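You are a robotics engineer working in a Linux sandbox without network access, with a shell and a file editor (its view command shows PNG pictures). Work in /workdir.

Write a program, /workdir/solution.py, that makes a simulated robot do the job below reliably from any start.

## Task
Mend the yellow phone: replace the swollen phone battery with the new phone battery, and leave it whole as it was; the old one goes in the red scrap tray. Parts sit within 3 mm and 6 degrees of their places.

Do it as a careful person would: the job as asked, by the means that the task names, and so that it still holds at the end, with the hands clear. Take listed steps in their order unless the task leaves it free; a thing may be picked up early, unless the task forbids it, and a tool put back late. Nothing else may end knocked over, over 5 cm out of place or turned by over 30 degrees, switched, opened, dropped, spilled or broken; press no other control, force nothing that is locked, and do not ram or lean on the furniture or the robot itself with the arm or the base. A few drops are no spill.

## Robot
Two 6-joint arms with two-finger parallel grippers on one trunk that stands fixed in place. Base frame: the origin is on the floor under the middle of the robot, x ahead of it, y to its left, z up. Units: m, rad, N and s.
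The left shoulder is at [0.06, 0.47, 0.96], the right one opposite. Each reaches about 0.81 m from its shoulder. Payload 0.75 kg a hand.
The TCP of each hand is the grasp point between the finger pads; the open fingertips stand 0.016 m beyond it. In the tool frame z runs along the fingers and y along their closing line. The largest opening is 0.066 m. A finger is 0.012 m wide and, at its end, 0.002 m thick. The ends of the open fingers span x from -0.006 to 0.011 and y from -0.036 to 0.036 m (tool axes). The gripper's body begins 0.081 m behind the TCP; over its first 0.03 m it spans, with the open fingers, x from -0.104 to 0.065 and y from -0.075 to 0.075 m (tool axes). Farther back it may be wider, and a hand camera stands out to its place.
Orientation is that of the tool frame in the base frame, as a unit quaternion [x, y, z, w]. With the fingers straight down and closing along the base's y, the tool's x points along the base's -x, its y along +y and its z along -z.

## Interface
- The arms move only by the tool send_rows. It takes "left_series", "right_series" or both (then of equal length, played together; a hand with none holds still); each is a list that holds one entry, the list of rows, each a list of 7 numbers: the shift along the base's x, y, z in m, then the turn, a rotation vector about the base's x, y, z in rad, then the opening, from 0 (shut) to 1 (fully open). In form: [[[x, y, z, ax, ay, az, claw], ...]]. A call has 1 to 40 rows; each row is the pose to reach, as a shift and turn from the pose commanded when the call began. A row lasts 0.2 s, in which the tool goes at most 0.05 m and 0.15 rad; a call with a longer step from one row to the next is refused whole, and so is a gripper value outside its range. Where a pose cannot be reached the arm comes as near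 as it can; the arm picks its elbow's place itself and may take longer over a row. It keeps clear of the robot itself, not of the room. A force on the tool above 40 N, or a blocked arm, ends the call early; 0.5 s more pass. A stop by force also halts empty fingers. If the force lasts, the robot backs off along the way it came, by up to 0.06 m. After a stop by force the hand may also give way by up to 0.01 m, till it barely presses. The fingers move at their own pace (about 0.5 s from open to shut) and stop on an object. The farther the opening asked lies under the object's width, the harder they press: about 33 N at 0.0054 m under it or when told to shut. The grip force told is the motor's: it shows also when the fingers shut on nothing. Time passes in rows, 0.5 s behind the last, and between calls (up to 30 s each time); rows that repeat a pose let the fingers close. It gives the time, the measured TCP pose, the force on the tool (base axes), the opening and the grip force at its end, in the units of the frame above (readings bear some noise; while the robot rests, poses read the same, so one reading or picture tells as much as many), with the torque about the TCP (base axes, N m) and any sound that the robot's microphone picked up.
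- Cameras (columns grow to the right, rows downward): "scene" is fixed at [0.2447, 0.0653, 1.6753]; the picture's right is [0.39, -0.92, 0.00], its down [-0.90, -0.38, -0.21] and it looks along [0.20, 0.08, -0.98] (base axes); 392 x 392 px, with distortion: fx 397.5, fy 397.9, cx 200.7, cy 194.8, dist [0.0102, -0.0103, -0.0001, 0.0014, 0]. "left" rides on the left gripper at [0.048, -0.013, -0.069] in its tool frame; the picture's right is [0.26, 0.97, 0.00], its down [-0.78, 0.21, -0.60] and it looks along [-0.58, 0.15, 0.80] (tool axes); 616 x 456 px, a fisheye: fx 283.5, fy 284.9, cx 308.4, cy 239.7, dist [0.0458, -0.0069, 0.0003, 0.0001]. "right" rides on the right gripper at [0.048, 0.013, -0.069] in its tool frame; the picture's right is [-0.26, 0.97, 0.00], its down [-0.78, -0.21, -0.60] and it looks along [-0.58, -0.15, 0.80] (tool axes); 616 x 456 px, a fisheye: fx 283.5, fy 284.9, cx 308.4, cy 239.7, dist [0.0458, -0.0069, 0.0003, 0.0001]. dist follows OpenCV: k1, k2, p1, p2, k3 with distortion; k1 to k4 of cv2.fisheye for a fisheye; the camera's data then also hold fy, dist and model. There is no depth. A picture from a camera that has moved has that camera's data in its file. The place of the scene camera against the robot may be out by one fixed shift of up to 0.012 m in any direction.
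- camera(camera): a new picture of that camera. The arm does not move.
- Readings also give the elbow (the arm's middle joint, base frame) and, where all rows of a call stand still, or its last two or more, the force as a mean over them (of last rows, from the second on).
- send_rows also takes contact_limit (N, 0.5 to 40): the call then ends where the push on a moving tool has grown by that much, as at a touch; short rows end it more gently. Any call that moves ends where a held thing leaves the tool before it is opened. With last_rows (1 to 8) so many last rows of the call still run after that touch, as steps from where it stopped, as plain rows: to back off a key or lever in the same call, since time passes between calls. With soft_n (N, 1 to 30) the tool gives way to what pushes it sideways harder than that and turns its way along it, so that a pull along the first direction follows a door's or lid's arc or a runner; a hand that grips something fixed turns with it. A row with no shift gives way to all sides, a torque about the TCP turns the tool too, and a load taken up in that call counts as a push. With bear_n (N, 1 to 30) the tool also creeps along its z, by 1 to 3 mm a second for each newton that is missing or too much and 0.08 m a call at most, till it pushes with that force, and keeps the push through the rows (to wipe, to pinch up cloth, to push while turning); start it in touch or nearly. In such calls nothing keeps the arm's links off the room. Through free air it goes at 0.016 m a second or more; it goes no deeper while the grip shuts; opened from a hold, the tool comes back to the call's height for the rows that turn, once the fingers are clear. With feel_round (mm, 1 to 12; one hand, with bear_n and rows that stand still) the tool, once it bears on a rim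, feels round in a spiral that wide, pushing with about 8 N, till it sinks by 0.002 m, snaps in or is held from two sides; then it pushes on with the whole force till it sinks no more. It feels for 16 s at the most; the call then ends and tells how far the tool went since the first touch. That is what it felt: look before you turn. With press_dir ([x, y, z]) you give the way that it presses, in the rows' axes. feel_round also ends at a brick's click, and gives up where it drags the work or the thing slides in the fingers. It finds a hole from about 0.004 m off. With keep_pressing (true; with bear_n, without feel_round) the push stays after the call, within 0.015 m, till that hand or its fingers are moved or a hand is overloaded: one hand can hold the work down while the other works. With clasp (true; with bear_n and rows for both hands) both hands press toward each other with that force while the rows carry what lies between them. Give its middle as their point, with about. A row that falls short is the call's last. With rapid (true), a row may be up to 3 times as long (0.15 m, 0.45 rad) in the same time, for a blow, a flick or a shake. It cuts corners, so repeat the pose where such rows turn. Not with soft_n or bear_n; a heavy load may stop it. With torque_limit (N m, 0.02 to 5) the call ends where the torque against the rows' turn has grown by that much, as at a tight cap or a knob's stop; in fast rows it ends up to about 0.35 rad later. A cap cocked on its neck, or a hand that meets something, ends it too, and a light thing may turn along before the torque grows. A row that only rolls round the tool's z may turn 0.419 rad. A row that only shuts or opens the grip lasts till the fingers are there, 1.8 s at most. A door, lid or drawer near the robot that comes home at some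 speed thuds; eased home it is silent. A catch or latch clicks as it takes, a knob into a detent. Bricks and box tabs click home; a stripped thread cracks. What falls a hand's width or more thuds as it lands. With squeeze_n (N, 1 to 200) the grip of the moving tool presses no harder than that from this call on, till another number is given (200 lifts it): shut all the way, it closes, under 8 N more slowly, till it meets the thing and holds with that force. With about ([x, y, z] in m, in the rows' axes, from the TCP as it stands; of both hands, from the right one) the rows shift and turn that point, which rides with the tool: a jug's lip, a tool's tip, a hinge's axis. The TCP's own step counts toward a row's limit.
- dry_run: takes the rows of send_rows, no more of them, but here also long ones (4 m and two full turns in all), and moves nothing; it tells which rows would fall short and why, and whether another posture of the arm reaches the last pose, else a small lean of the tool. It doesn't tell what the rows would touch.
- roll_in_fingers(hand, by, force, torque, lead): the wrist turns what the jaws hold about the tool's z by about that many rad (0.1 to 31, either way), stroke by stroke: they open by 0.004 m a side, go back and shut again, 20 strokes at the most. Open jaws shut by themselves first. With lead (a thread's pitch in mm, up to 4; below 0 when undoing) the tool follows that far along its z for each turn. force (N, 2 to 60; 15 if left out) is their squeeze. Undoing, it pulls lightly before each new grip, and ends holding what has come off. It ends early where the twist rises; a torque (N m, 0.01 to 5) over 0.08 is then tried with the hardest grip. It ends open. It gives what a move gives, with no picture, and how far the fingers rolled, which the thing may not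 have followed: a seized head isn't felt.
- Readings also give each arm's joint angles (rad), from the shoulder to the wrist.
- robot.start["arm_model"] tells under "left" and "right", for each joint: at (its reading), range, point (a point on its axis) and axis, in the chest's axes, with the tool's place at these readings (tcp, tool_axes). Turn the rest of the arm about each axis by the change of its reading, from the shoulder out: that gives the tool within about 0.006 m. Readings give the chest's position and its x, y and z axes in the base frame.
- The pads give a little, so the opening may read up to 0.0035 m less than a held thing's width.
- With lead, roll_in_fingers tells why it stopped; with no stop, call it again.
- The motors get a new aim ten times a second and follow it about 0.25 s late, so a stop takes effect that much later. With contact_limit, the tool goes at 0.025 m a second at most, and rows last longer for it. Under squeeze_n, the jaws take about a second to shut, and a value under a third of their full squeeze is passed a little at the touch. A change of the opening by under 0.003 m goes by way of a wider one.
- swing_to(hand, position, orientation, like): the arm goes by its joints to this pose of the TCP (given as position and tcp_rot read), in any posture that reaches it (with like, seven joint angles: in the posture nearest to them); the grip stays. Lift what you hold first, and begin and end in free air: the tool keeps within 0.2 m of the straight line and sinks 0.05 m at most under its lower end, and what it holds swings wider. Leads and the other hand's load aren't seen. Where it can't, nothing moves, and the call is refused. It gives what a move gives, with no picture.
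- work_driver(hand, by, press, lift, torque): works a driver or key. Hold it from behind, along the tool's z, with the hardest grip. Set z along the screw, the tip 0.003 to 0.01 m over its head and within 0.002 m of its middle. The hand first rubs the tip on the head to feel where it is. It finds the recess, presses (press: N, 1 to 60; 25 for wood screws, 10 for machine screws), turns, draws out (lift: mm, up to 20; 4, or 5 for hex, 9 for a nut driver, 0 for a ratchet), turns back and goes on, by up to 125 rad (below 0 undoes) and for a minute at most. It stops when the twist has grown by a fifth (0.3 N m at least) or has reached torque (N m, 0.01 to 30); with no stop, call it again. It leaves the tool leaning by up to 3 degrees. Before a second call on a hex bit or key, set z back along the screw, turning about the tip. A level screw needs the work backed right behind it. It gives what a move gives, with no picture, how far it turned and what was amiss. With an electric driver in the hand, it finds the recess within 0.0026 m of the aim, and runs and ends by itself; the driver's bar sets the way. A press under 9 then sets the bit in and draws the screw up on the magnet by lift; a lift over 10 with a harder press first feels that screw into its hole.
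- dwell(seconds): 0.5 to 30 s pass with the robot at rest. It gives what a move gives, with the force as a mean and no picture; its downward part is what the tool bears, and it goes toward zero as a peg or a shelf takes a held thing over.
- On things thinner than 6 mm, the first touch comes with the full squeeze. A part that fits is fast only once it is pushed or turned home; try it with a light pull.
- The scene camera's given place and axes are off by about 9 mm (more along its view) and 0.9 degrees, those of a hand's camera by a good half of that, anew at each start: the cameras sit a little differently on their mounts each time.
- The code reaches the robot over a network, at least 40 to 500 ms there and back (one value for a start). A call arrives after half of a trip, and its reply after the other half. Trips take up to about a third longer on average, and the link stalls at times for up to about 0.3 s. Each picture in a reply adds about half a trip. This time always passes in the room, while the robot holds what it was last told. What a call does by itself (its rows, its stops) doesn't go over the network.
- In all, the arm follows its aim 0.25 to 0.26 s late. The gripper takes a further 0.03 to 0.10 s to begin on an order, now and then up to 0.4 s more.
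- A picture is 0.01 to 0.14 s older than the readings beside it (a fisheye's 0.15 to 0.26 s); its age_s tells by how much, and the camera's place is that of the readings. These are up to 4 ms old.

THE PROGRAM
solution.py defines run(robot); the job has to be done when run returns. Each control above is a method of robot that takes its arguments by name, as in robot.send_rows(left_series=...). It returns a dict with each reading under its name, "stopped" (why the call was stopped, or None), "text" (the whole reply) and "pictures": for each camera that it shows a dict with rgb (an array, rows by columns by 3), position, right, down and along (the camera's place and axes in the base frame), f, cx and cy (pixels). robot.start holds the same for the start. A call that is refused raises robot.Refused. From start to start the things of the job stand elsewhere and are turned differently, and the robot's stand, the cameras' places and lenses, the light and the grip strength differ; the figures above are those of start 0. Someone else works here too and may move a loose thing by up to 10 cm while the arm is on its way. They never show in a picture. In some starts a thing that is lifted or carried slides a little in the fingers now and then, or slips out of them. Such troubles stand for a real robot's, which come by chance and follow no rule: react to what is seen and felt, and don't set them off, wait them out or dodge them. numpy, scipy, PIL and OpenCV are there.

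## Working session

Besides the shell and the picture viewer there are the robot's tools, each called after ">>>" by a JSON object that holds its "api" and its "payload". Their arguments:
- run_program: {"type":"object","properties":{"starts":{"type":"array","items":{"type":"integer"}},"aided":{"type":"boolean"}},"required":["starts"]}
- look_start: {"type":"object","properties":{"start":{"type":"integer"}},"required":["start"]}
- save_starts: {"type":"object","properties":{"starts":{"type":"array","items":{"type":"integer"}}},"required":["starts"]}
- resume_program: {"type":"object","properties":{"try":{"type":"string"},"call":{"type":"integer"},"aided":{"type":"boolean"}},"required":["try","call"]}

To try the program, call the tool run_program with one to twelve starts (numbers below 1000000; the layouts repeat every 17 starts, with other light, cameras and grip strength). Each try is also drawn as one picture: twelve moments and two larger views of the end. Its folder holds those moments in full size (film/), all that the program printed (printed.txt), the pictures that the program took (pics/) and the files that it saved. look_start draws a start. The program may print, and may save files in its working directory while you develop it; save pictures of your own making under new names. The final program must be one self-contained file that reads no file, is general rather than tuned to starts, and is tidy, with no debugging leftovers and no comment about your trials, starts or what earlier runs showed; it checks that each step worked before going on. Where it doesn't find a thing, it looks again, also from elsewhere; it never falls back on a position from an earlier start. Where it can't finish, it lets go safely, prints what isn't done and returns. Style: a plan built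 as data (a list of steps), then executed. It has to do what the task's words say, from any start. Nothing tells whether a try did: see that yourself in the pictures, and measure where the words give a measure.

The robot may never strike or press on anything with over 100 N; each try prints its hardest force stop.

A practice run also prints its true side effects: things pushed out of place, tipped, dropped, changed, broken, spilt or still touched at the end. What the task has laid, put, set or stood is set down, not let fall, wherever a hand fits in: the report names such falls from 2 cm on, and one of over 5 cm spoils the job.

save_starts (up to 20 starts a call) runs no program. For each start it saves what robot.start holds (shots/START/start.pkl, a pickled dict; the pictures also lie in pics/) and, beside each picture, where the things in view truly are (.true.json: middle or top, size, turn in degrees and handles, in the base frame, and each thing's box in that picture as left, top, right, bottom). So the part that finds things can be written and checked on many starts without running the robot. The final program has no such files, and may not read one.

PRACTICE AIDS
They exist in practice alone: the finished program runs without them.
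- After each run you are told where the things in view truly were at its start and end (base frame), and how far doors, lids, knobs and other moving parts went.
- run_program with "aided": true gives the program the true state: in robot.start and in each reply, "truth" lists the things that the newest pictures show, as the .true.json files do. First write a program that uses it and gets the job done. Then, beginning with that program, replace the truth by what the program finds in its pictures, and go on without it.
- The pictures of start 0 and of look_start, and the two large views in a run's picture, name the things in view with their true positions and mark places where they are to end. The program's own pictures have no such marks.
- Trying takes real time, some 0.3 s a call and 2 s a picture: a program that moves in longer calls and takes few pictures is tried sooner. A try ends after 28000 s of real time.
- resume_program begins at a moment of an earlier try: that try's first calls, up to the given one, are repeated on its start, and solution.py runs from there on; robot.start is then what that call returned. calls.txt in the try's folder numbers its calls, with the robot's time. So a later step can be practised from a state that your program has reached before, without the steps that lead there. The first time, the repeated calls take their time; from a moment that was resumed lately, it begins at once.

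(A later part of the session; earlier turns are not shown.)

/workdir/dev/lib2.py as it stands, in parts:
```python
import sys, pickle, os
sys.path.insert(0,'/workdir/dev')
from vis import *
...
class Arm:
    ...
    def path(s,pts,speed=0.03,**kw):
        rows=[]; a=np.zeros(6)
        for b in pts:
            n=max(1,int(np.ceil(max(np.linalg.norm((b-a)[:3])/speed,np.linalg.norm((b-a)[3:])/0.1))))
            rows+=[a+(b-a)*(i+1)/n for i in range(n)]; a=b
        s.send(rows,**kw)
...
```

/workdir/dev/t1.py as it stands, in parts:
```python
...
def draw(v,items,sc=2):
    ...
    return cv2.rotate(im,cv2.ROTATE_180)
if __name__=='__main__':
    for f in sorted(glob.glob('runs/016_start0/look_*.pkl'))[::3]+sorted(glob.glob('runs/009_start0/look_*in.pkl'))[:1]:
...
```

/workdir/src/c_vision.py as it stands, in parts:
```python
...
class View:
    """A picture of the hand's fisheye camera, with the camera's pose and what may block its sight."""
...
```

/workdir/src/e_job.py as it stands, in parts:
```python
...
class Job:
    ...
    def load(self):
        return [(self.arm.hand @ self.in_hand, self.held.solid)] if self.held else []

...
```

```bash
cd /workdir; tail -n +76 runs/017_start1/log.txt | grep -v '^      [St][0-9]' | cut -c1-190; tail -40 runs/017_start1/log.txt | grep '^      [St][0-9]' | cut -c1-120
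cat > dev/v.py <<'EOF'
import sys; sys.path.insert(0,'/workdir/dev')
from t1 import *
def load_view(run,n):
    d=pickle.load(open('/workdir/runs/%s/view_%03d.pkl'%(run,n),'rb'))
    f=glob.glob('/workdir/runs/%s/pics/%03d_left.png'%(run,n))[0]
    v=View(dict(d['pic'],rgb=cv2.imread(f)[...,::-1]),d['camera'],d['solids']); v.d=d; v.truth=d['truth']; return v
if __name__=='__main__':
    # v.py run cols scale n n n ...
    run,cols,sc=sys.argv[1],int(sys.argv[2]),float(sys.argv[3]); ims=[]
    for n in sys.argv[4:]:
        r=run
        if ':' in n: r,n=n.split(':')
        v=load_view(r,int(n)); best={}
        for e,T,sh,ag in v.d.get('fits',[]):
            if ag>best.get(len(e),(0,))[0]: best[len(e)]=(ag,e,v.camera@T)
        im=draw(v,[(e,T,[]) for ag,e,T in best.values()]); im=cv2.resize(im,None,fx=sc/2,fy=sc/2,interpolation=cv2.INTER_AREA)
        cv2.putText(im,'%s %s'%(r,n),(5,20),0,0.6,(255,255,255),2); ims.append(im)
    while len(ims)%cols: ims.append(ims[0]*0)
    cv2.imwrite('/workdir/w/m.png',np.vstack([np.hstack(ims[i:i+cols]) for i in range(0,len(ims),cols)]))
EOF
ls runs/017_start1/view* | tr '\n' ' ' | sed 's/runs.017_start1.view_//g; s/.pkl//g'
```

```text
    lower False [-0.5  0.7  0.5] [0.3 0.8 0.1] [-2.4 -0.4  1.9]
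    open 0 48.099999999999994 [-1.6  0.   0.3] [486.1 140.5 783. ]
    rose [484.4 142.4 804.4]
    held@64 [ 0.7 -0.   6.2] [-0.1 -1.4 -0. ] 0.86/0.79
    lower True [ 0.3 -0.1 -0.4] [ 0.3 -0.1 -0.1] [-3.3  2.3 12.1]
    ease [-1.9  0.4  6.6] [397.2 239.2 762.5]
    open 58 58.1 [0.2 0.2 0.1] [396.9 238.8 762.7]
    rose [395.9 239.4 793.6]
    loose@77 charging coil plate [397.3 238.8 769.5] [ 0.4 -0.   0. ] 1.00/0.99 0.88/0.14 0.85/0.23 [([0.395, 0.237, 0.764], 0.0, 0)]
== step 5 unplug the battery connector (call 77, t=117)
    open 34 34.0 [ 1.6 -0.5  0.5] [526.5 138.2 820.6]
    phone@82 [498.8 139.5 780.1] [ 0.2  0.  -0. ] 0.64/0.99 tilt [ 0.2 -0.9 -0. ]
    inphone battery connector [-0.3 -0.1  0.6] [-0.3 -4.  -0.6] 1.00/1.00 [([0.517, 0.138, 0.787], 0.0, 0)]
    phone@85 [498.9 139.6 780.3] [0.2 0.  0. ] 0.60/0.98 tilt [ 0.1 -1.  -0. ]
    inphone battery connector [ 0.1 -0.   0. ] [ 0.  -1.8 -0.1] 1.00/0.87 [([0.517, 0.138, 0.787], 0.0, 0)]
    lower False [ 1.1 -0.7  0.5] [-0.3  0.1 -0.1] [-3.2  0.3  1.2]
    open 0 22.9 [-3.5  1.6  1.6] [527.  139.2 787.2]
      !! 91 None ['heard: pop']
    rose [528.8 138.2 811. ]
    held@94 [-6.8 -0.1  5. ] [-0.4 -4.8 -0.1] 0.83/1.00
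    lower True [ 0.7 -1.   1.3] [-0.   0.2 -0. ] [-4.2  0.5  6. ]
    ease [-0.1  0.3  5.8] [516.  216.8 764.1]
    open 33 32.800000000000004 [-0.7  1.2  0.2] [515.6 216.9 764.4]
    rose [514.7 218.2 792.1]
    loose@107 battery connector [507.1 216.9 767.1] [  0.3 -17.4  -0.8] 1.00/0.98 1.00/0.09 1.00/0.09 [([0.505, 0.216, 0.763], 0.0, 17)]
== step 6 put the swollen battery in the scrap tray (call 107, t=160)
    loose@110 scrap tray [547.7  11.  786.6] [ 0.2 -0.  -0. ] 0.60/0.94 0.64/0.68 0.79/0.41 [([0.545, 0.008, 0.774], 0.0, 0)]
    open 50 49.9 [-0.5  0.3 -0.1] [486.  139.9 814.1]
    phone@114 [498.5 141.2 780.8] [ 0.6 -0.   0. ] 0.71/0.92 tilt [-0.1 -0.6  0. ]
    inphone swollen battery [-0.6 -0.2  1.4] [-0.4 -1.2 -1.3] 1.00/0.88 [([0.484, 0.138, 0.783], 0.0, 0)]
    phone@118 [498.8 141.4 780.8] [ 0.7 -0.  -0. ] 0.66/0.92 tilt [ 0.  -0.5  0. ]
    inphone swollen battery [-0.8 -0.3  1.4] [-0.2 -1.4 -0.7] 1.00/0.86 [([0.484, 0.138, 0.783], 0.0, 0)]
    lower False [-0.2  0.6  0.6] [0.5 0.1 0.2] [-2.3  1.2  2.4]
    open 0 38.9 [-1.5  0.2  1.7] [487.2 141.5 783.9]
    rose [486.5 141.9 807.5]
    held@132 [3.9 0.5 0.3] [ 0.3 22.6  0.3] 0.92/0.82
    loose@135 scrap tray [547.7   9.  788.4] [0.5 0.  0. ] 0.68/0.97 0.61/0.64 0.66/0.67 [([0.545, 0.008, 0.774], 0.0, 0)]
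    lower True [ 1.  -2.1 -1.2] [ 0.2 -0.7  0.2] [-2.9  2.6  5.2]
    ease [-4.8  4.3  2.8] [537.7   7.5 768.5]
    open 46 45.900000000000006 [ 1.7 -1.4 -0.1] [538.2   7.2 767.8]
    rose [541.1   3.7 801.9]
    loose@149 swollen battery [542.3   8.7 769.7] [-23.4  -0.   -0. ] 1.00/0.88 1.00/0.24 1.00/0.21 [([0.535, 0.006, 0.767], -22.0, 0)]
== step 7 fit the new battery (call 149, t=220)
    loose@153 new battery [447.7 302.6 791.5] [87.7  0.  -0. ] 1.00/0.67 1.00/0.69 0.75/0.65 1.00/0.78 0.70/0.61 1.00/0.46 [([0.403, 0.015, 0.778], -26.0, 0)]
    open 50 49.9 [-1.9 -0.5  0.5] [448.7 303.4 820.2]
    loose@157 new battery False 1.00/0.57 1.00/0.34 0.57/0.38 [([0.403, 0.015, 0.778], -26.0, 0)]
  ## SETBACK the new battery is no longer where it was 
Traceback (most recent call last):
  File "solution.py", line 802, in fit
    self.take(part)
    ~~~~~~~~~^^^^^^
  File "solution.py", line 698, in take
    raise Setback(f"the {part.name} is no longer where it was")
<run_path>.Setback: the new battery is no longer where it was
== end (call 157, t=236)
      S131 [-0.8  0.4  1.4] [-0.1  0.2 -0. ] F [ 0.2  0.1 -1.2] z807.5 g38.9
      S133 [-2.5 -0.3  1.7] [-0.6  0.7 -0.4] F [-4.   5.2  0.2] z812.4 g38.9
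      S134 [ 0.4  0.3 -1.1] [-0.   0.1  0.3] F [-2.7  3.2  0.3] z809.7 g38.9
      S136 [-0.1 -1.4 -0.1] [ 0.1 -0.2 -0.1] F [-2.7  5.2  0.7] z790.4 g38.9
      t137 [-0.2 -1.6 -0.9] [-0.  -0.1 -0.1] F [-1.   0.9  0.7] z785.5 g38.9
      t138 [-0.4  0.7 -0.8] [ 0.6 -0.2 -0. ] F [-1.   2.  -0.1] z780.7 g38.9
      t139 [ 0.7  0.9 -1.2] [ 0.6 -0.4  0. ] F [-0.8  1.7  0.5] z775.5 g38.9
      t140 [ 1.2 -0.9  1.2] [ 0.2 -0.5  0.1] F [-1.4  1.6  1. ] z772.8 g38.9
      t141 [-0.1 -0.4 -0.2] [ 0.2 -0.5  0.1] F [0.2 0.  2.2] z768.6 g38.9
      t142 [ 0.5 -1.4  3.8] [ 0.  -0.6 -0.1] F [-1.7  0.8  1.5] z768.4 g38.9
      t143 [ 1.  -2.1  4. ] [ 0.2 -0.7  0.2] F [-2.9  2.6  5.2] z768.4 g38.9
      S146 [-1.8  2.1 -6. ] [0.4 0.4 0.2] F [ 0.7  0.  -1.1] z767.9 g45.7
      S147 [-0.4  0.5 -1.5] [0.2 0.2 0. ] F [ 0.5  0.4 -1.3] z772.3 g45.7
      S148 [ 2.9 -3.4  4.6] [-0.4 -0.4 -0.1] F [ 4.6 -5.3 -1.9] z801.9 g45.7
      S150 [-4.1  4.3 -4.6] [0.4 0.6 0.2] F [ 1.3 -1.4 -1.1] z815.4 g45.7
      S151 [ 7.5 -4.6  7.5] [-0.7 -0.5 -0.7] F [ 3.6 -2.8 -0.1] z907.5 g45.7
      S152 [-0.8 -0.1 -0.2] [0.2 0.1 0.3] F [ 3.7 -1.1 -0.6] z899.8 g45.7
      S154 [ 1.2 -0.8  5.8] [ 1.2 -0.1  0.1] F [ 1.9 -1.6 -0.2] z827.3 g45.7
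      S155 [ 1.4  0.7 -0.8] [0.2 0.1 0.2] F [ 1.4 -0.3  1.7] z820.7 g45.7
004 009 015 017 020 031 044 048 051 064 077 082 085 094 107 110 114 118 132 135 149 153 157 
```

```bash
cd /workdir; python dev/v.py 017_start1 3 1.05 4 9 31 110 135 149 153 94 64
```

```text
Traceback (most recent call last):
  File "/workdir/dev/v.py", line 13, in <module>
    v=load_view(r,int(n)); best={}
  File "/workdir/dev/v.py", line 5, in load_view
    f=glob.glob('/workdir/runs/%s/pics/%03d_left.png'%(run,n))[0]
      ~~~~~~~~~~~~~~~~~~~~~~~~~~~~~~~~~~~~~~~~~~~~~~~~~~~~~~~~^^^
IndexError: list index out of range
```

View /workdir/w/m.png

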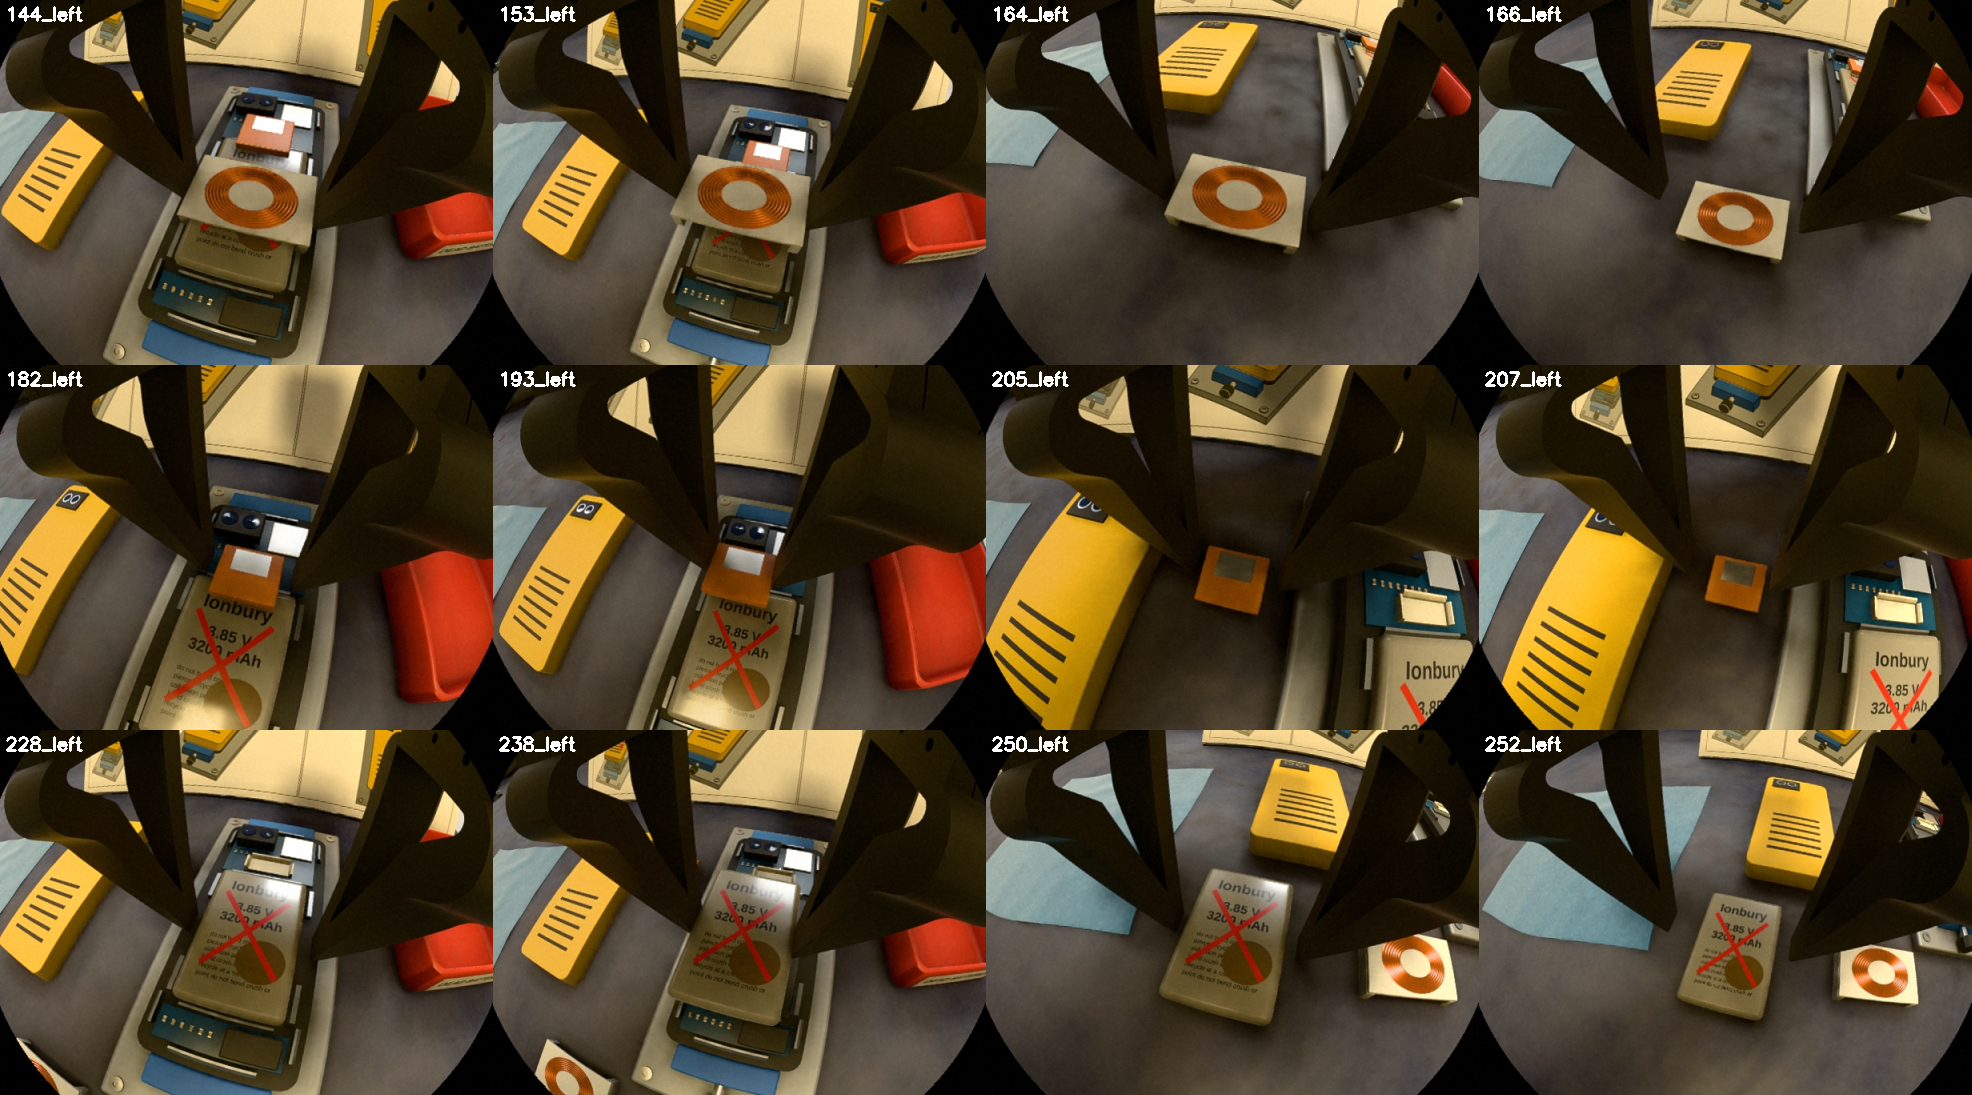

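```bash
cd /workdir; python - <<'EOF'
s=open('dev/v.py').read()
s=s.replace("    f=glob.glob('/workdir/runs/%s/pics/%03d_left.png'%(run,n))[0]\n","    num=lambda f:int(re.findall(r'\\d+',f.split('/')[-1])[0]); ns=sorted(map(num,glob.glob('/workdir/runs/%s/view_*.pkl'%run)))\n    f=sorted(glob.glob('/workdir/runs/%s/pics/*_left.png'%run),key=num)[ns.index(n)-len(ns)]\n").replace("import sys;","import sys,re;")
open('dev/v.py','w').write(s)
EOF
python dev/v.py 017_start1 3 1.0 9 110 135 149 153 94
```

```text
(no output)
```

View /workdir/w/m.png

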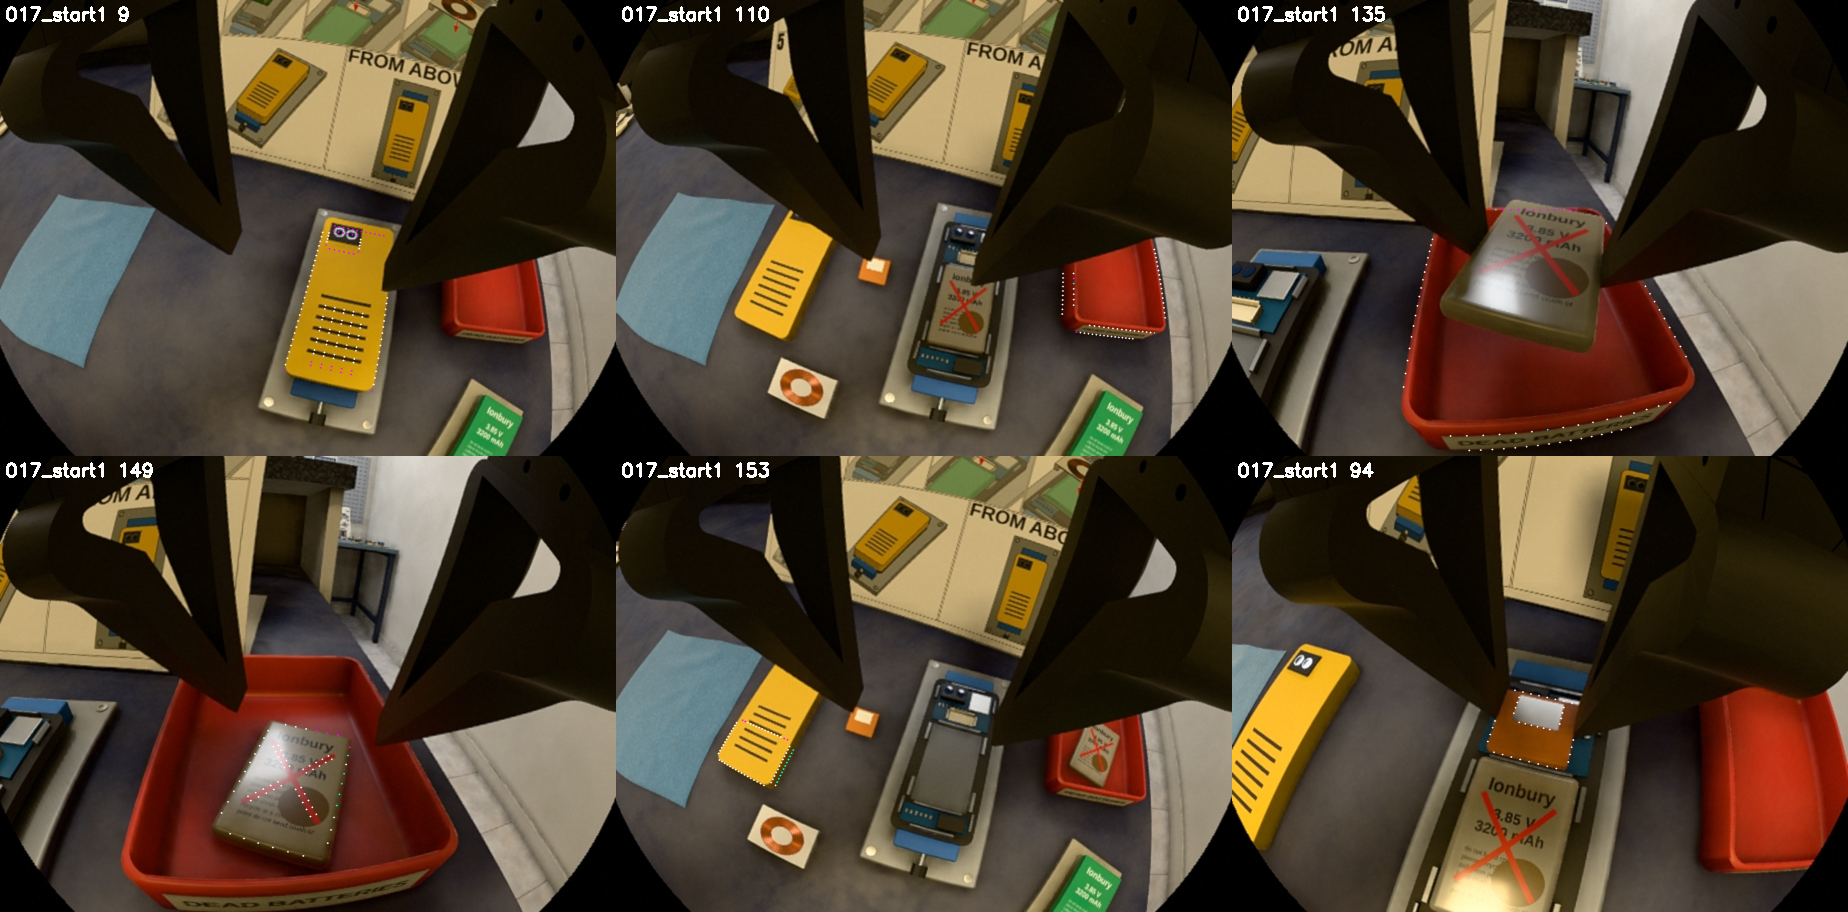

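```bash
cd /workdir; ls; ls runs src dev; wc -l src/*; cat src/a_geometry.py src/b_models.py src/c_vision.py
```

```text
dev
log.txt
pics
runs
shots
solution.py
src
start0
w
dev:
__pycache__
a1.py
a2.py
a3.py
a4.py
a5.py
build.sh
dbg.py
e1.py
e2.py
e3.py
e4.py
e5.py
e6.py
kin.py
lib0.py
lib1.py
lib2.py
m1.py
m2.py
m3.py
m4.py
m5.py
m6.py
mod.py
mont.py
plot.py
t1.py
v.py
vis.py

runs:
002_start1
003_start0
004_start0
005_start0
006_start1
006_start10
006_start2
006_start3
006_start4
006_start5
006_start6
006_start7
006_start8
006_start9
007_start0
008_start0
009_start0
010_start0
010_start1
010_start2
010_start3
011_start1
012_start1
013_start1
013_start2
014_start2
015_start0
016_start0
017_start1

src:
a_geometry.py
b_models.py
c_vision.py
d_arm.py
e_job.py
   69 src/a_geometry.py
  129 src/b_models.py
  160 src/c_vision.py
  175 src/d_arm.py
  312 src/e_job.py
  845 total
"""Replace the swollen battery of the yellow phone.

The left hand does the work and finds everything with its own camera, by fitting
edge models of the things to the pictures. Lengths are in mm, angles in rad
unless a name says degrees; a pose is a 4 x 4 matrix.
"""
from dataclasses import dataclass

import cv2
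import numpy as np
from numpy.linalg import inv, norm
from scipy.ndimage import map_coordinates
from scipy.spatial.transform import Rotation

UP = np.array([0.0, 0.0, 1.0])
TABLE = 760.0


class Setback(Exception):
    """An attempt failed; another one may succeed."""


class GiveUp(Exception):
    """The job cannot be finished."""


# ---------------------------------------------------------------- poses

def pose(x=0.0, y=0.0, z=0.0, yaw=0.0, pitch=0.0, roll=0.0):
    """A pose from a position and angles in degrees."""
    return frame((x, y, z), Rotation.from_euler("ZYX", [yaw, pitch, roll], degrees=True).as_matrix())


def frame(position, axes):
    result = np.eye(4)
    result[:3, :3], result[:3, 3] = axes, position
    return result


def twist(vector):
    return frame(vector[:3], Rotation.from_rotvec(vector[3:]).as_matrix())


def apply(transform, points):
    return np.asarray(points) @ transform[:3, :3].T + transform[:3, 3]


def difference(goal, now):
    """The shift and the rotation vector, in base axes, that lead from now to goal."""
    turn = Rotation.from_matrix(goal[:3, :3] @ now[:3, :3].T).as_rotvec()
    return np.r_[goal[:3, 3] - now[:3, 3], turn]


def raised(place, by):
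    return pose(z=by) @ place


def heading(place):
    return np.degrees(np.arctan2(place[1, 0], place[0, 0]))


def slant(place):
    return np.degrees(np.arccos(np.clip(place[2, 2], -1, 1)))


def levelled(place):
    return pose(*place[:3, 3], yaw=heading(place))


# ---------------------------------------------------------------- shapes

# An edge point: where it is, the way the edge runs, the way in which the picture's
# channel falls, that channel, and whether it is the top or the foot of a side wall.
EDGE = np.dtype([("at", float, 3), ("along", float, 3), ("fall", float, 3), ("channel", "U6"), ("wall", "U4")])


def line(start, end, fall, channel, count, wall=""):
    start, end = np.array(start, float), np.array(end, float)
    along = (end - start) / norm(end - start)
    return [(start + (end - start) * (i + 0.5) / count, along, fall, channel, wall) for i in range(count)]


def rectangle(xs, ys, z, channel, counts, sign=1, corner=1.5, wall=""):
    """Edges of a patch that stands out in the channel (sign 1) or lacks it (sign -1)."""
    (x0, x1), (y0, y1), edges = xs, ys, []
    for y, way in ((y0, -sign), (y1, sign)):
        edges += line((x0 + corner, y, z), (x1 - corner, y, z), (0, way, 0), channel, counts[0], wall)
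    for x, way in ((x0, -sign), (x1, sign)):
        edges += line((x, y0 + corner, z), (x, y1 - corner, z), (way, 0, 0), channel, counts[1], wall)
    return edges


def outline(length, width, z, channel, counts, **details):
    return rectangle((-length / 2, length / 2), (-width / 2, width / 2), z, channel, counts, **details)


def ellipse(a, b, z, channel, count, sign=1):
    edges = []
    for angle in (np.arange(count) + 0.5) * 2 * np.pi / count:
        along = np.array([-a * np.sin(angle), b * np.cos(angle), 0])
        along /= norm(along)
        edges.append(((a * np.cos(angle), b * np.sin(angle), z), along, sign * np.cross(along, UP), channel, ""))
    return edges


def stroke(start, end, width, channel, count):
    across = np.cross(np.subtract(end, start), UP)
    across /= norm(across)
    return [edge for way in (across, -across)
            for edge in line(start + way * width / 2, end + way * width / 2, way, channel, count)]


def box(xs, ys, zs):
    """A solid as rows (normal, offset) of the planes that bound it."""
    return np.c_[np.vstack([-np.eye(3), np.eye(3)]), [-xs[0], -ys[0], -zs[0], xs[1], ys[1], zs[1]]]


def finger_solids(gap, margin=1.2):
    """The two tapered fingers in the hand's frame: origin between the tips, z up along the fingers."""
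    return [np.array([[0, 0, -1, margin], [-1, 0, -0.205, 4.74 + margin], [1, 0, -0.361, 4.74 + margin],
                      [0, -side, 0.1, margin - gap / 2], [0, side, -0.436, gap / 2 + 2.15 + margin]])
            for side in (-1, 1)]


def finger_edges(gap):
    edges = []
    for side in (-1, 1):
        y = side * (gap / 2 + 0.06)
        edges += line((4.74, y, 0), (26.75, y + side * 6.1, 61), (-1, side, 0), "light", 16)
        edges += line((-3.5, y, 0), (3.5, y, 0), (0, side, 1), "light", 6)
        edges += line((-4.74, y + side * 2.15, 0), (-14.16, y + side * 22.2, 46), (1, -side, 0), "light", 16)
    return np.array(edges, EDGE)


@dataclass(eq=False)
class Thing:
    """Its origin is the middle of its top; x points to the phone's camera end."""
    name: str
    size: tuple
    edges: list
    seat: float = 0.0       # x of its place in the phone
    floor: float = 0.0      # height of its underside above the phone's deck
    grip: tuple = (0, 0)    # x of the grasp, and how far the tips reach below the top
    guided: float = 0.0     # below this height over its place it has no room sideways
    push: float = 0.0       # force that takes it home, N
    clicks: bool = False
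    lolls: float = 0.0      # pitch in degrees at which it lies on a table

    def __post_init__(self):
        self.edges = np.array(self.edges, EDGE)
        self.length, self.width, self.height = self.size
        self.home = pose(self.seat, 0, self.floor + self.height)
        self.solid = box((-self.length / 2 - 1, self.length / 2 + 1), (-self.width / 2 - 1, self.width / 2 + 1),
                         (-self.height, 0.5))


PHONE = Thing("phone", (183.2, 83.2, 20), (
    outline(183.2, 83.2, -12.66, "light", (24, 10), corner=5)
    + line((-56, 29, 0), (56, 29, 0), (0, -1, 0), "light", 20)
    + line((-56, -29, 0), (56, -29, 0), (0, 1, 0), "light", 20)
    + rectangle((64.1, 75.3), (-21.8, 21.8), -0.6, "blue", (4, 10))
    + rectangle((-75.3, -64.1), (-21.8, 21.8), -0.6, "blue", (4, 10))
    + rectangle((39.03, 56.41), (-22.53, -4.17), 3.31, "light", (5, 5))))
PHONE_SOLIDS = [box((-63, 63), (-28, 28), (-10, -0.5)), box((42, 58), (0, 22), (0, 9))]

COVER = Thing("back cover", (128, 58, 15), (
    outline(128, 58, 0, "yellow", (26, 12), corner=6.5, wall="top")
    + [edge for x in -5.64 - 8.06 * np.arange(6)
       for edge in rectangle((x - 1.21, x + 1.21), (-18.13, 18.13), 0, "yellow", (0, 5), sign=-1)]
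    + rectangle((41.47, 58.82), (-2.35, 23.79), 0, "yellow", (5, 6), sign=-1)),
    grip=(0, 9), guided=12, push=30, clicks=True)

COIL = Thing("charging coil plate", (30, 49, 9), (
    outline(29.85, 49, 0, "light", (8, 10))
    + ellipse(13.22, 17.81, 0.2, "red", 24) + ellipse(6.4, 8.64, 0.2, "red", 12, sign=-1)),
    seat=-11, grip=(0, 5.5), guided=8, push=12)

CONNECTOR = Thing("battery connector", (21, 24, 8), (
    outline(21, 24.1, 0, "red", (8, 8), wall="top")
    + rectangle((0.16, 10.55), (-7.13, 7.13), 0.6, "red", (4, 6), sign=-1)[:14]),
    seat=22, floor=3, grip=(5, 4.5), guided=5, push=30, clicks=True, lolls=-17)

OLD_BATTERY = Thing("swollen battery", (62, 40, 7), (
    outline(61, 39, -0.7, "light", (10, 6), corner=4, wall="top")
    + [edge for x in (-1, 1) for y in (-1, 1)
       for edge in stroke((3.3 * x, 2.75 * y, 0), (16 * x, 13.3 * y, 0), 2.3, "red", 5)]),
    seat=-11, grip=(0, 4.5))

NEW_BATTERY = Thing("new battery", (62, 40, 7), (
    outline(62, 40, 0, "green", (16, 12), corner=3, wall="top")
    + outline(62, 40, -7, "green", (16, 12), corner=3, wall="foot")),
    seat=-11, grip=(0, 4.5), guided=5, push=15)

TRAY = Thing("scrap tray", (115, 92, 28), (
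    outline(115, 92, 0, "red", (20, 16), corner=12, wall="top")
    + outline(110, 87, -28, "red", (20, 16), corner=12, wall="foot")))


# ---------------------------------------------------------------- vision

CHANNELS = {"yellow": (0.5, 0.5, -1), "green": (-0.5, 1, -0.5), "red": (1, -0.5, -0.5), "blue": (-1, 0, 1)}


@dataclass
class Match:
    place: np.ndarray
    shown: float    # share of the model's edge points that are in plain view
    agree: float    # share of those at which the picture has that edge

    @property
    def good(self):
        return self.shown > 0.45 and self.agree > 0.72


class View:
    """A picture of the hand's fisheye camera, with the camera's pose and what may block its sight."""

    def __init__(self, picture, camera, solids=()):
        self.rgb = np.asarray(picture["rgb"], np.float32)
        self.focal = np.array([picture["f"], picture["fy"]])
        self.centre = np.array([picture["cx"], picture["cy"]])
        self.lens = np.r_[np.asarray(picture["dist"])[::-1], 1]
        self.camera, self.solids, self.channels = camera, list(solids), {}

    def channel(self, name):
        if name not in self.channels:
            if name == "light":
                values = 60 * np.log(self.rgb.mean(axis=2) + 12)
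            else:
                values = self.rgb @ np.float32(CHANNELS[name])
            self.channels[name] = cv2.GaussianBlur(values, (0, 0), 0.8)
        return self.channels[name]

    def sample(self, name, pixels):
        return map_coordinates(self.channel(name), [pixels[..., 1], pixels[..., 0]], order=1, mode="nearest")

    def project(self, points):
        local = apply(inv(self.camera), points)
        radius = np.hypot(local[..., 0], local[..., 1]) + 1e-9
        angle = np.arctan2(radius, local[..., 2])
        return local[..., :2] * (angle * np.polyval(self.lens, angle ** 2) / radius)[..., None] * self.focal + self.centre

    def in_sight(self, points, solids=()):
        """Which points lie in the picture with no solid before them."""
        pixels = self.project(points)
        clear = np.all((pixels > 4) & (pixels < np.array(self.rgb.shape[1::-1]) - 5), axis=1)
        clear &= norm(pixels - self.centre, axis=1) < 0.5 * self.rgb.shape[1]
        rays = points - self.camera[:3, 3]
        short_of_point = 1 - 1 / norm(rays, axis=1)
        for place, planes in [*self.solids, *solids]:
            normals = planes[:, :3] @ place[:3, :3].T
            rate = rays @ normals.T + 1e-9
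            crossing = (planes[:, 3] + normals @ (place[:3, 3] - self.camera[:3, 3])) / rate
            enters = np.where(rate < 0, crossing, 0).max(axis=1)
            leaves = np.where(rate > 0, crossing, np.inf).min(axis=1)
            clear &= (enters > leaves) | (enters > short_of_point)
        return clear

    def distinct(self, edges, place):
        """Leaves out the edges of walls that face away or are seen too flatly to tell top from foot."""
        sight = apply(inv(place), self.camera[:3, 3]) - edges["at"]
        facing = (sight * edges["fall"]).sum(axis=1) / norm(sight, axis=1)
        return (edges["wall"] == "") | (facing > 0.2) | ((edges["wall"] == "top") & (facing < 0.03))

    def trace(self, edges, place, reach):
        """Looks across each edge point for the picture's edge: its pixel, the normal, and whether there is one."""
        pixels = self.project(apply(place, edges["at"]))
        along = self.project(apply(place, edges["at"] + 0.1 * edges["along"])) - pixels
        along /= norm(along, axis=1, keepdims=True)
        normals = np.c_[-along[:, 1], along[:, 0]]
        falls = self.project(apply(place, edges["at"] + 0.1 * edges["fall"])) - pixels
        normals *= np.sign((falls * normals).sum(axis=1, keepdims=True))
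        offsets = np.arange(-reach - 1, reach + 1.1, 0.5)
        profiles = np.zeros((len(edges), len(offsets)))
        for name in set(edges["channel"]):
            own = edges["channel"] == name
            across = pixels[own, None] + normals[own, None] * offsets[:, None]
            profiles[own] = np.mean([self.sample(name, across + k * along[own, None]) for k in (-1, 0, 1)], axis=0)
        drop = profiles[:, :-2] - profiles[:, 2:]
        before, middle, after = drop[:, :-2], drop[:, 1:-1], drop[:, 2:]
        peaks = np.where((middle >= before) & (middle > after) & (middle > 3), middle, 0)
        offsets = offsets[2:-2]
        best = np.arange(len(edges)), (peaks * np.exp(-0.5 * (offsets / reach) ** 2)).argmax(axis=1)
        bend = np.minimum(before[best] - 2 * middle[best] + after[best], -1e-6)
        found = peaks[best] > 0
        shift = np.where(found, offsets[best[1]] + 0.25 * (before[best] - after[best]) / bend, 0)
        return pixels + normals * shift[:, None], normals, found

    def refine(self, edges, guess, spread, solids=(), reaches=(6, 4, 2, 2)):
        """Fits a pose to the picture. The spread tells how far off the guess may be, in mm and degrees."""
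        scale = np.r_[spread[:3], np.radians(spread[3:])]
        state = np.zeros(6)
        for reach in reaches:
            place = guess @ twist(state * scale)
            usable = edges[self.distinct(edges, place)]
            shown = usable[self.in_sight(apply(place, usable["at"]), solids)]
            if len(shown) < 8:
                return Match(guess, 0.0, 0.0)
            pixels, normals, found = self.trace(shown, place, reach)

            def misses(trial):
                points = apply(guess @ twist(trial * scale), shown["at"])
                return ((self.project(points) - pixels) * normals).sum(axis=1)

            for _ in range(4):
                miss = misses(state)
                slopes = np.array([misses(state + 1e-3 * axis) - miss for axis in np.eye(6)]) * 1e3
                weighted = slopes * found / (1 + (miss / max(0.4, reach / 5)) ** 2)
                state -= np.linalg.solve(weighted @ slopes.T + 0.5 * np.eye(6), weighted @ miss + 0.5 * state)
        agree = np.mean(found & (abs(misses(state)) < 1))
        return Match(guess @ twist(state * scale), len(shown) / len(usable), agree)

    def slopes_on_plane(self, name, middle, cells, cell):
        """The channel's direction of rise over a level square, nought where it is flat or unseen."""
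        steps = np.arange(-cells, cells + 1) * cell
        points = middle + np.stack(np.meshgrid(steps, steps, [0.0], indexing="ij"), axis=-1).reshape(-1, 3)
        shape = len(steps), len(steps)
        values = cv2.GaussianBlur(self.sample(name, self.project(points)).reshape(shape), (0, 0), 0.8)
        slopes = np.array(np.gradient(values))
        return slopes / np.hypot(norm(slopes, axis=0), 4) * self.in_sight(points).reshape(shape)

    def scan(self, edges, guess, radius, yaws, cell=1.5):
        """The most likely poses within a radius of the guess, at its height and turned by one of the yaws."""
        cells = int(radius / cell)
        rim = int(norm(edges["at"], axis=1).max() / cell) + 2
        size, planes = 2 * cells + 1, {}
        best, best_yaw = np.zeros((size, size), np.float32), np.zeros((size, size))
        for yaw in yaws:
            axes = pose(yaw=yaw)[:3, :3] @ guess[:3, :3]
            usable = edges[(edges["wall"] != "foot") | self.distinct(edges, frame(guess[:3, 3], axes))]
            score = np.zeros_like(best)
            for at, fall, name in zip(usable["at"] @ axes.T, usable["fall"] @ axes.T, usable["channel"]):
                key = name, 4 * round(at[2] / 4)
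                if key not in planes:
                    planes[key] = self.slopes_on_plane(name, guess[:3, 3] + key[1] * UP, cells + rim, cell)
                i, j = rim + np.rint(at[:2] / cell).astype(int)
                window = planes[key][:, i:i + size, j:j + size]
                score -= window[0] * float(fall[0]) + window[1] * float(fall[1])
            score /= len(usable)
            best_yaw[score > best] = yaw
            best = np.maximum(best, score)
        places = []
        while len(places) < 3 and best.max() > 0.2:
            i, j = np.unravel_index(best.argmax(), best.shape)
            shift = np.array([i - cells, j - cells, 0]) * cell
            places.append(frame(guess[:3, 3] + shift, pose(yaw=best_yaw[i, j])[:3, :3] @ guess[:3, :3]))
            best[max(i - 6, 0):i + 7, max(j - 6, 0):j + 7] = 0
        return places

    def search(self, thing, guess, radius, turn, solids=()):
        """The best match of a thing within a radius and so many degrees of the guess, or None."""
        step = min(10, 250 / thing.length)
        yaws = np.arange(-int(turn / step), int(turn / step) + 1) * step
        matches = [self.refine(thing.edges, place, (4, 4, 5, 3, 3, 5), solids)
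                   for place in self.scan(thing.edges, guess, radius, yaws)]
        return max((match for match in matches if match.good), key=lambda match: match.agree, default=None)
```

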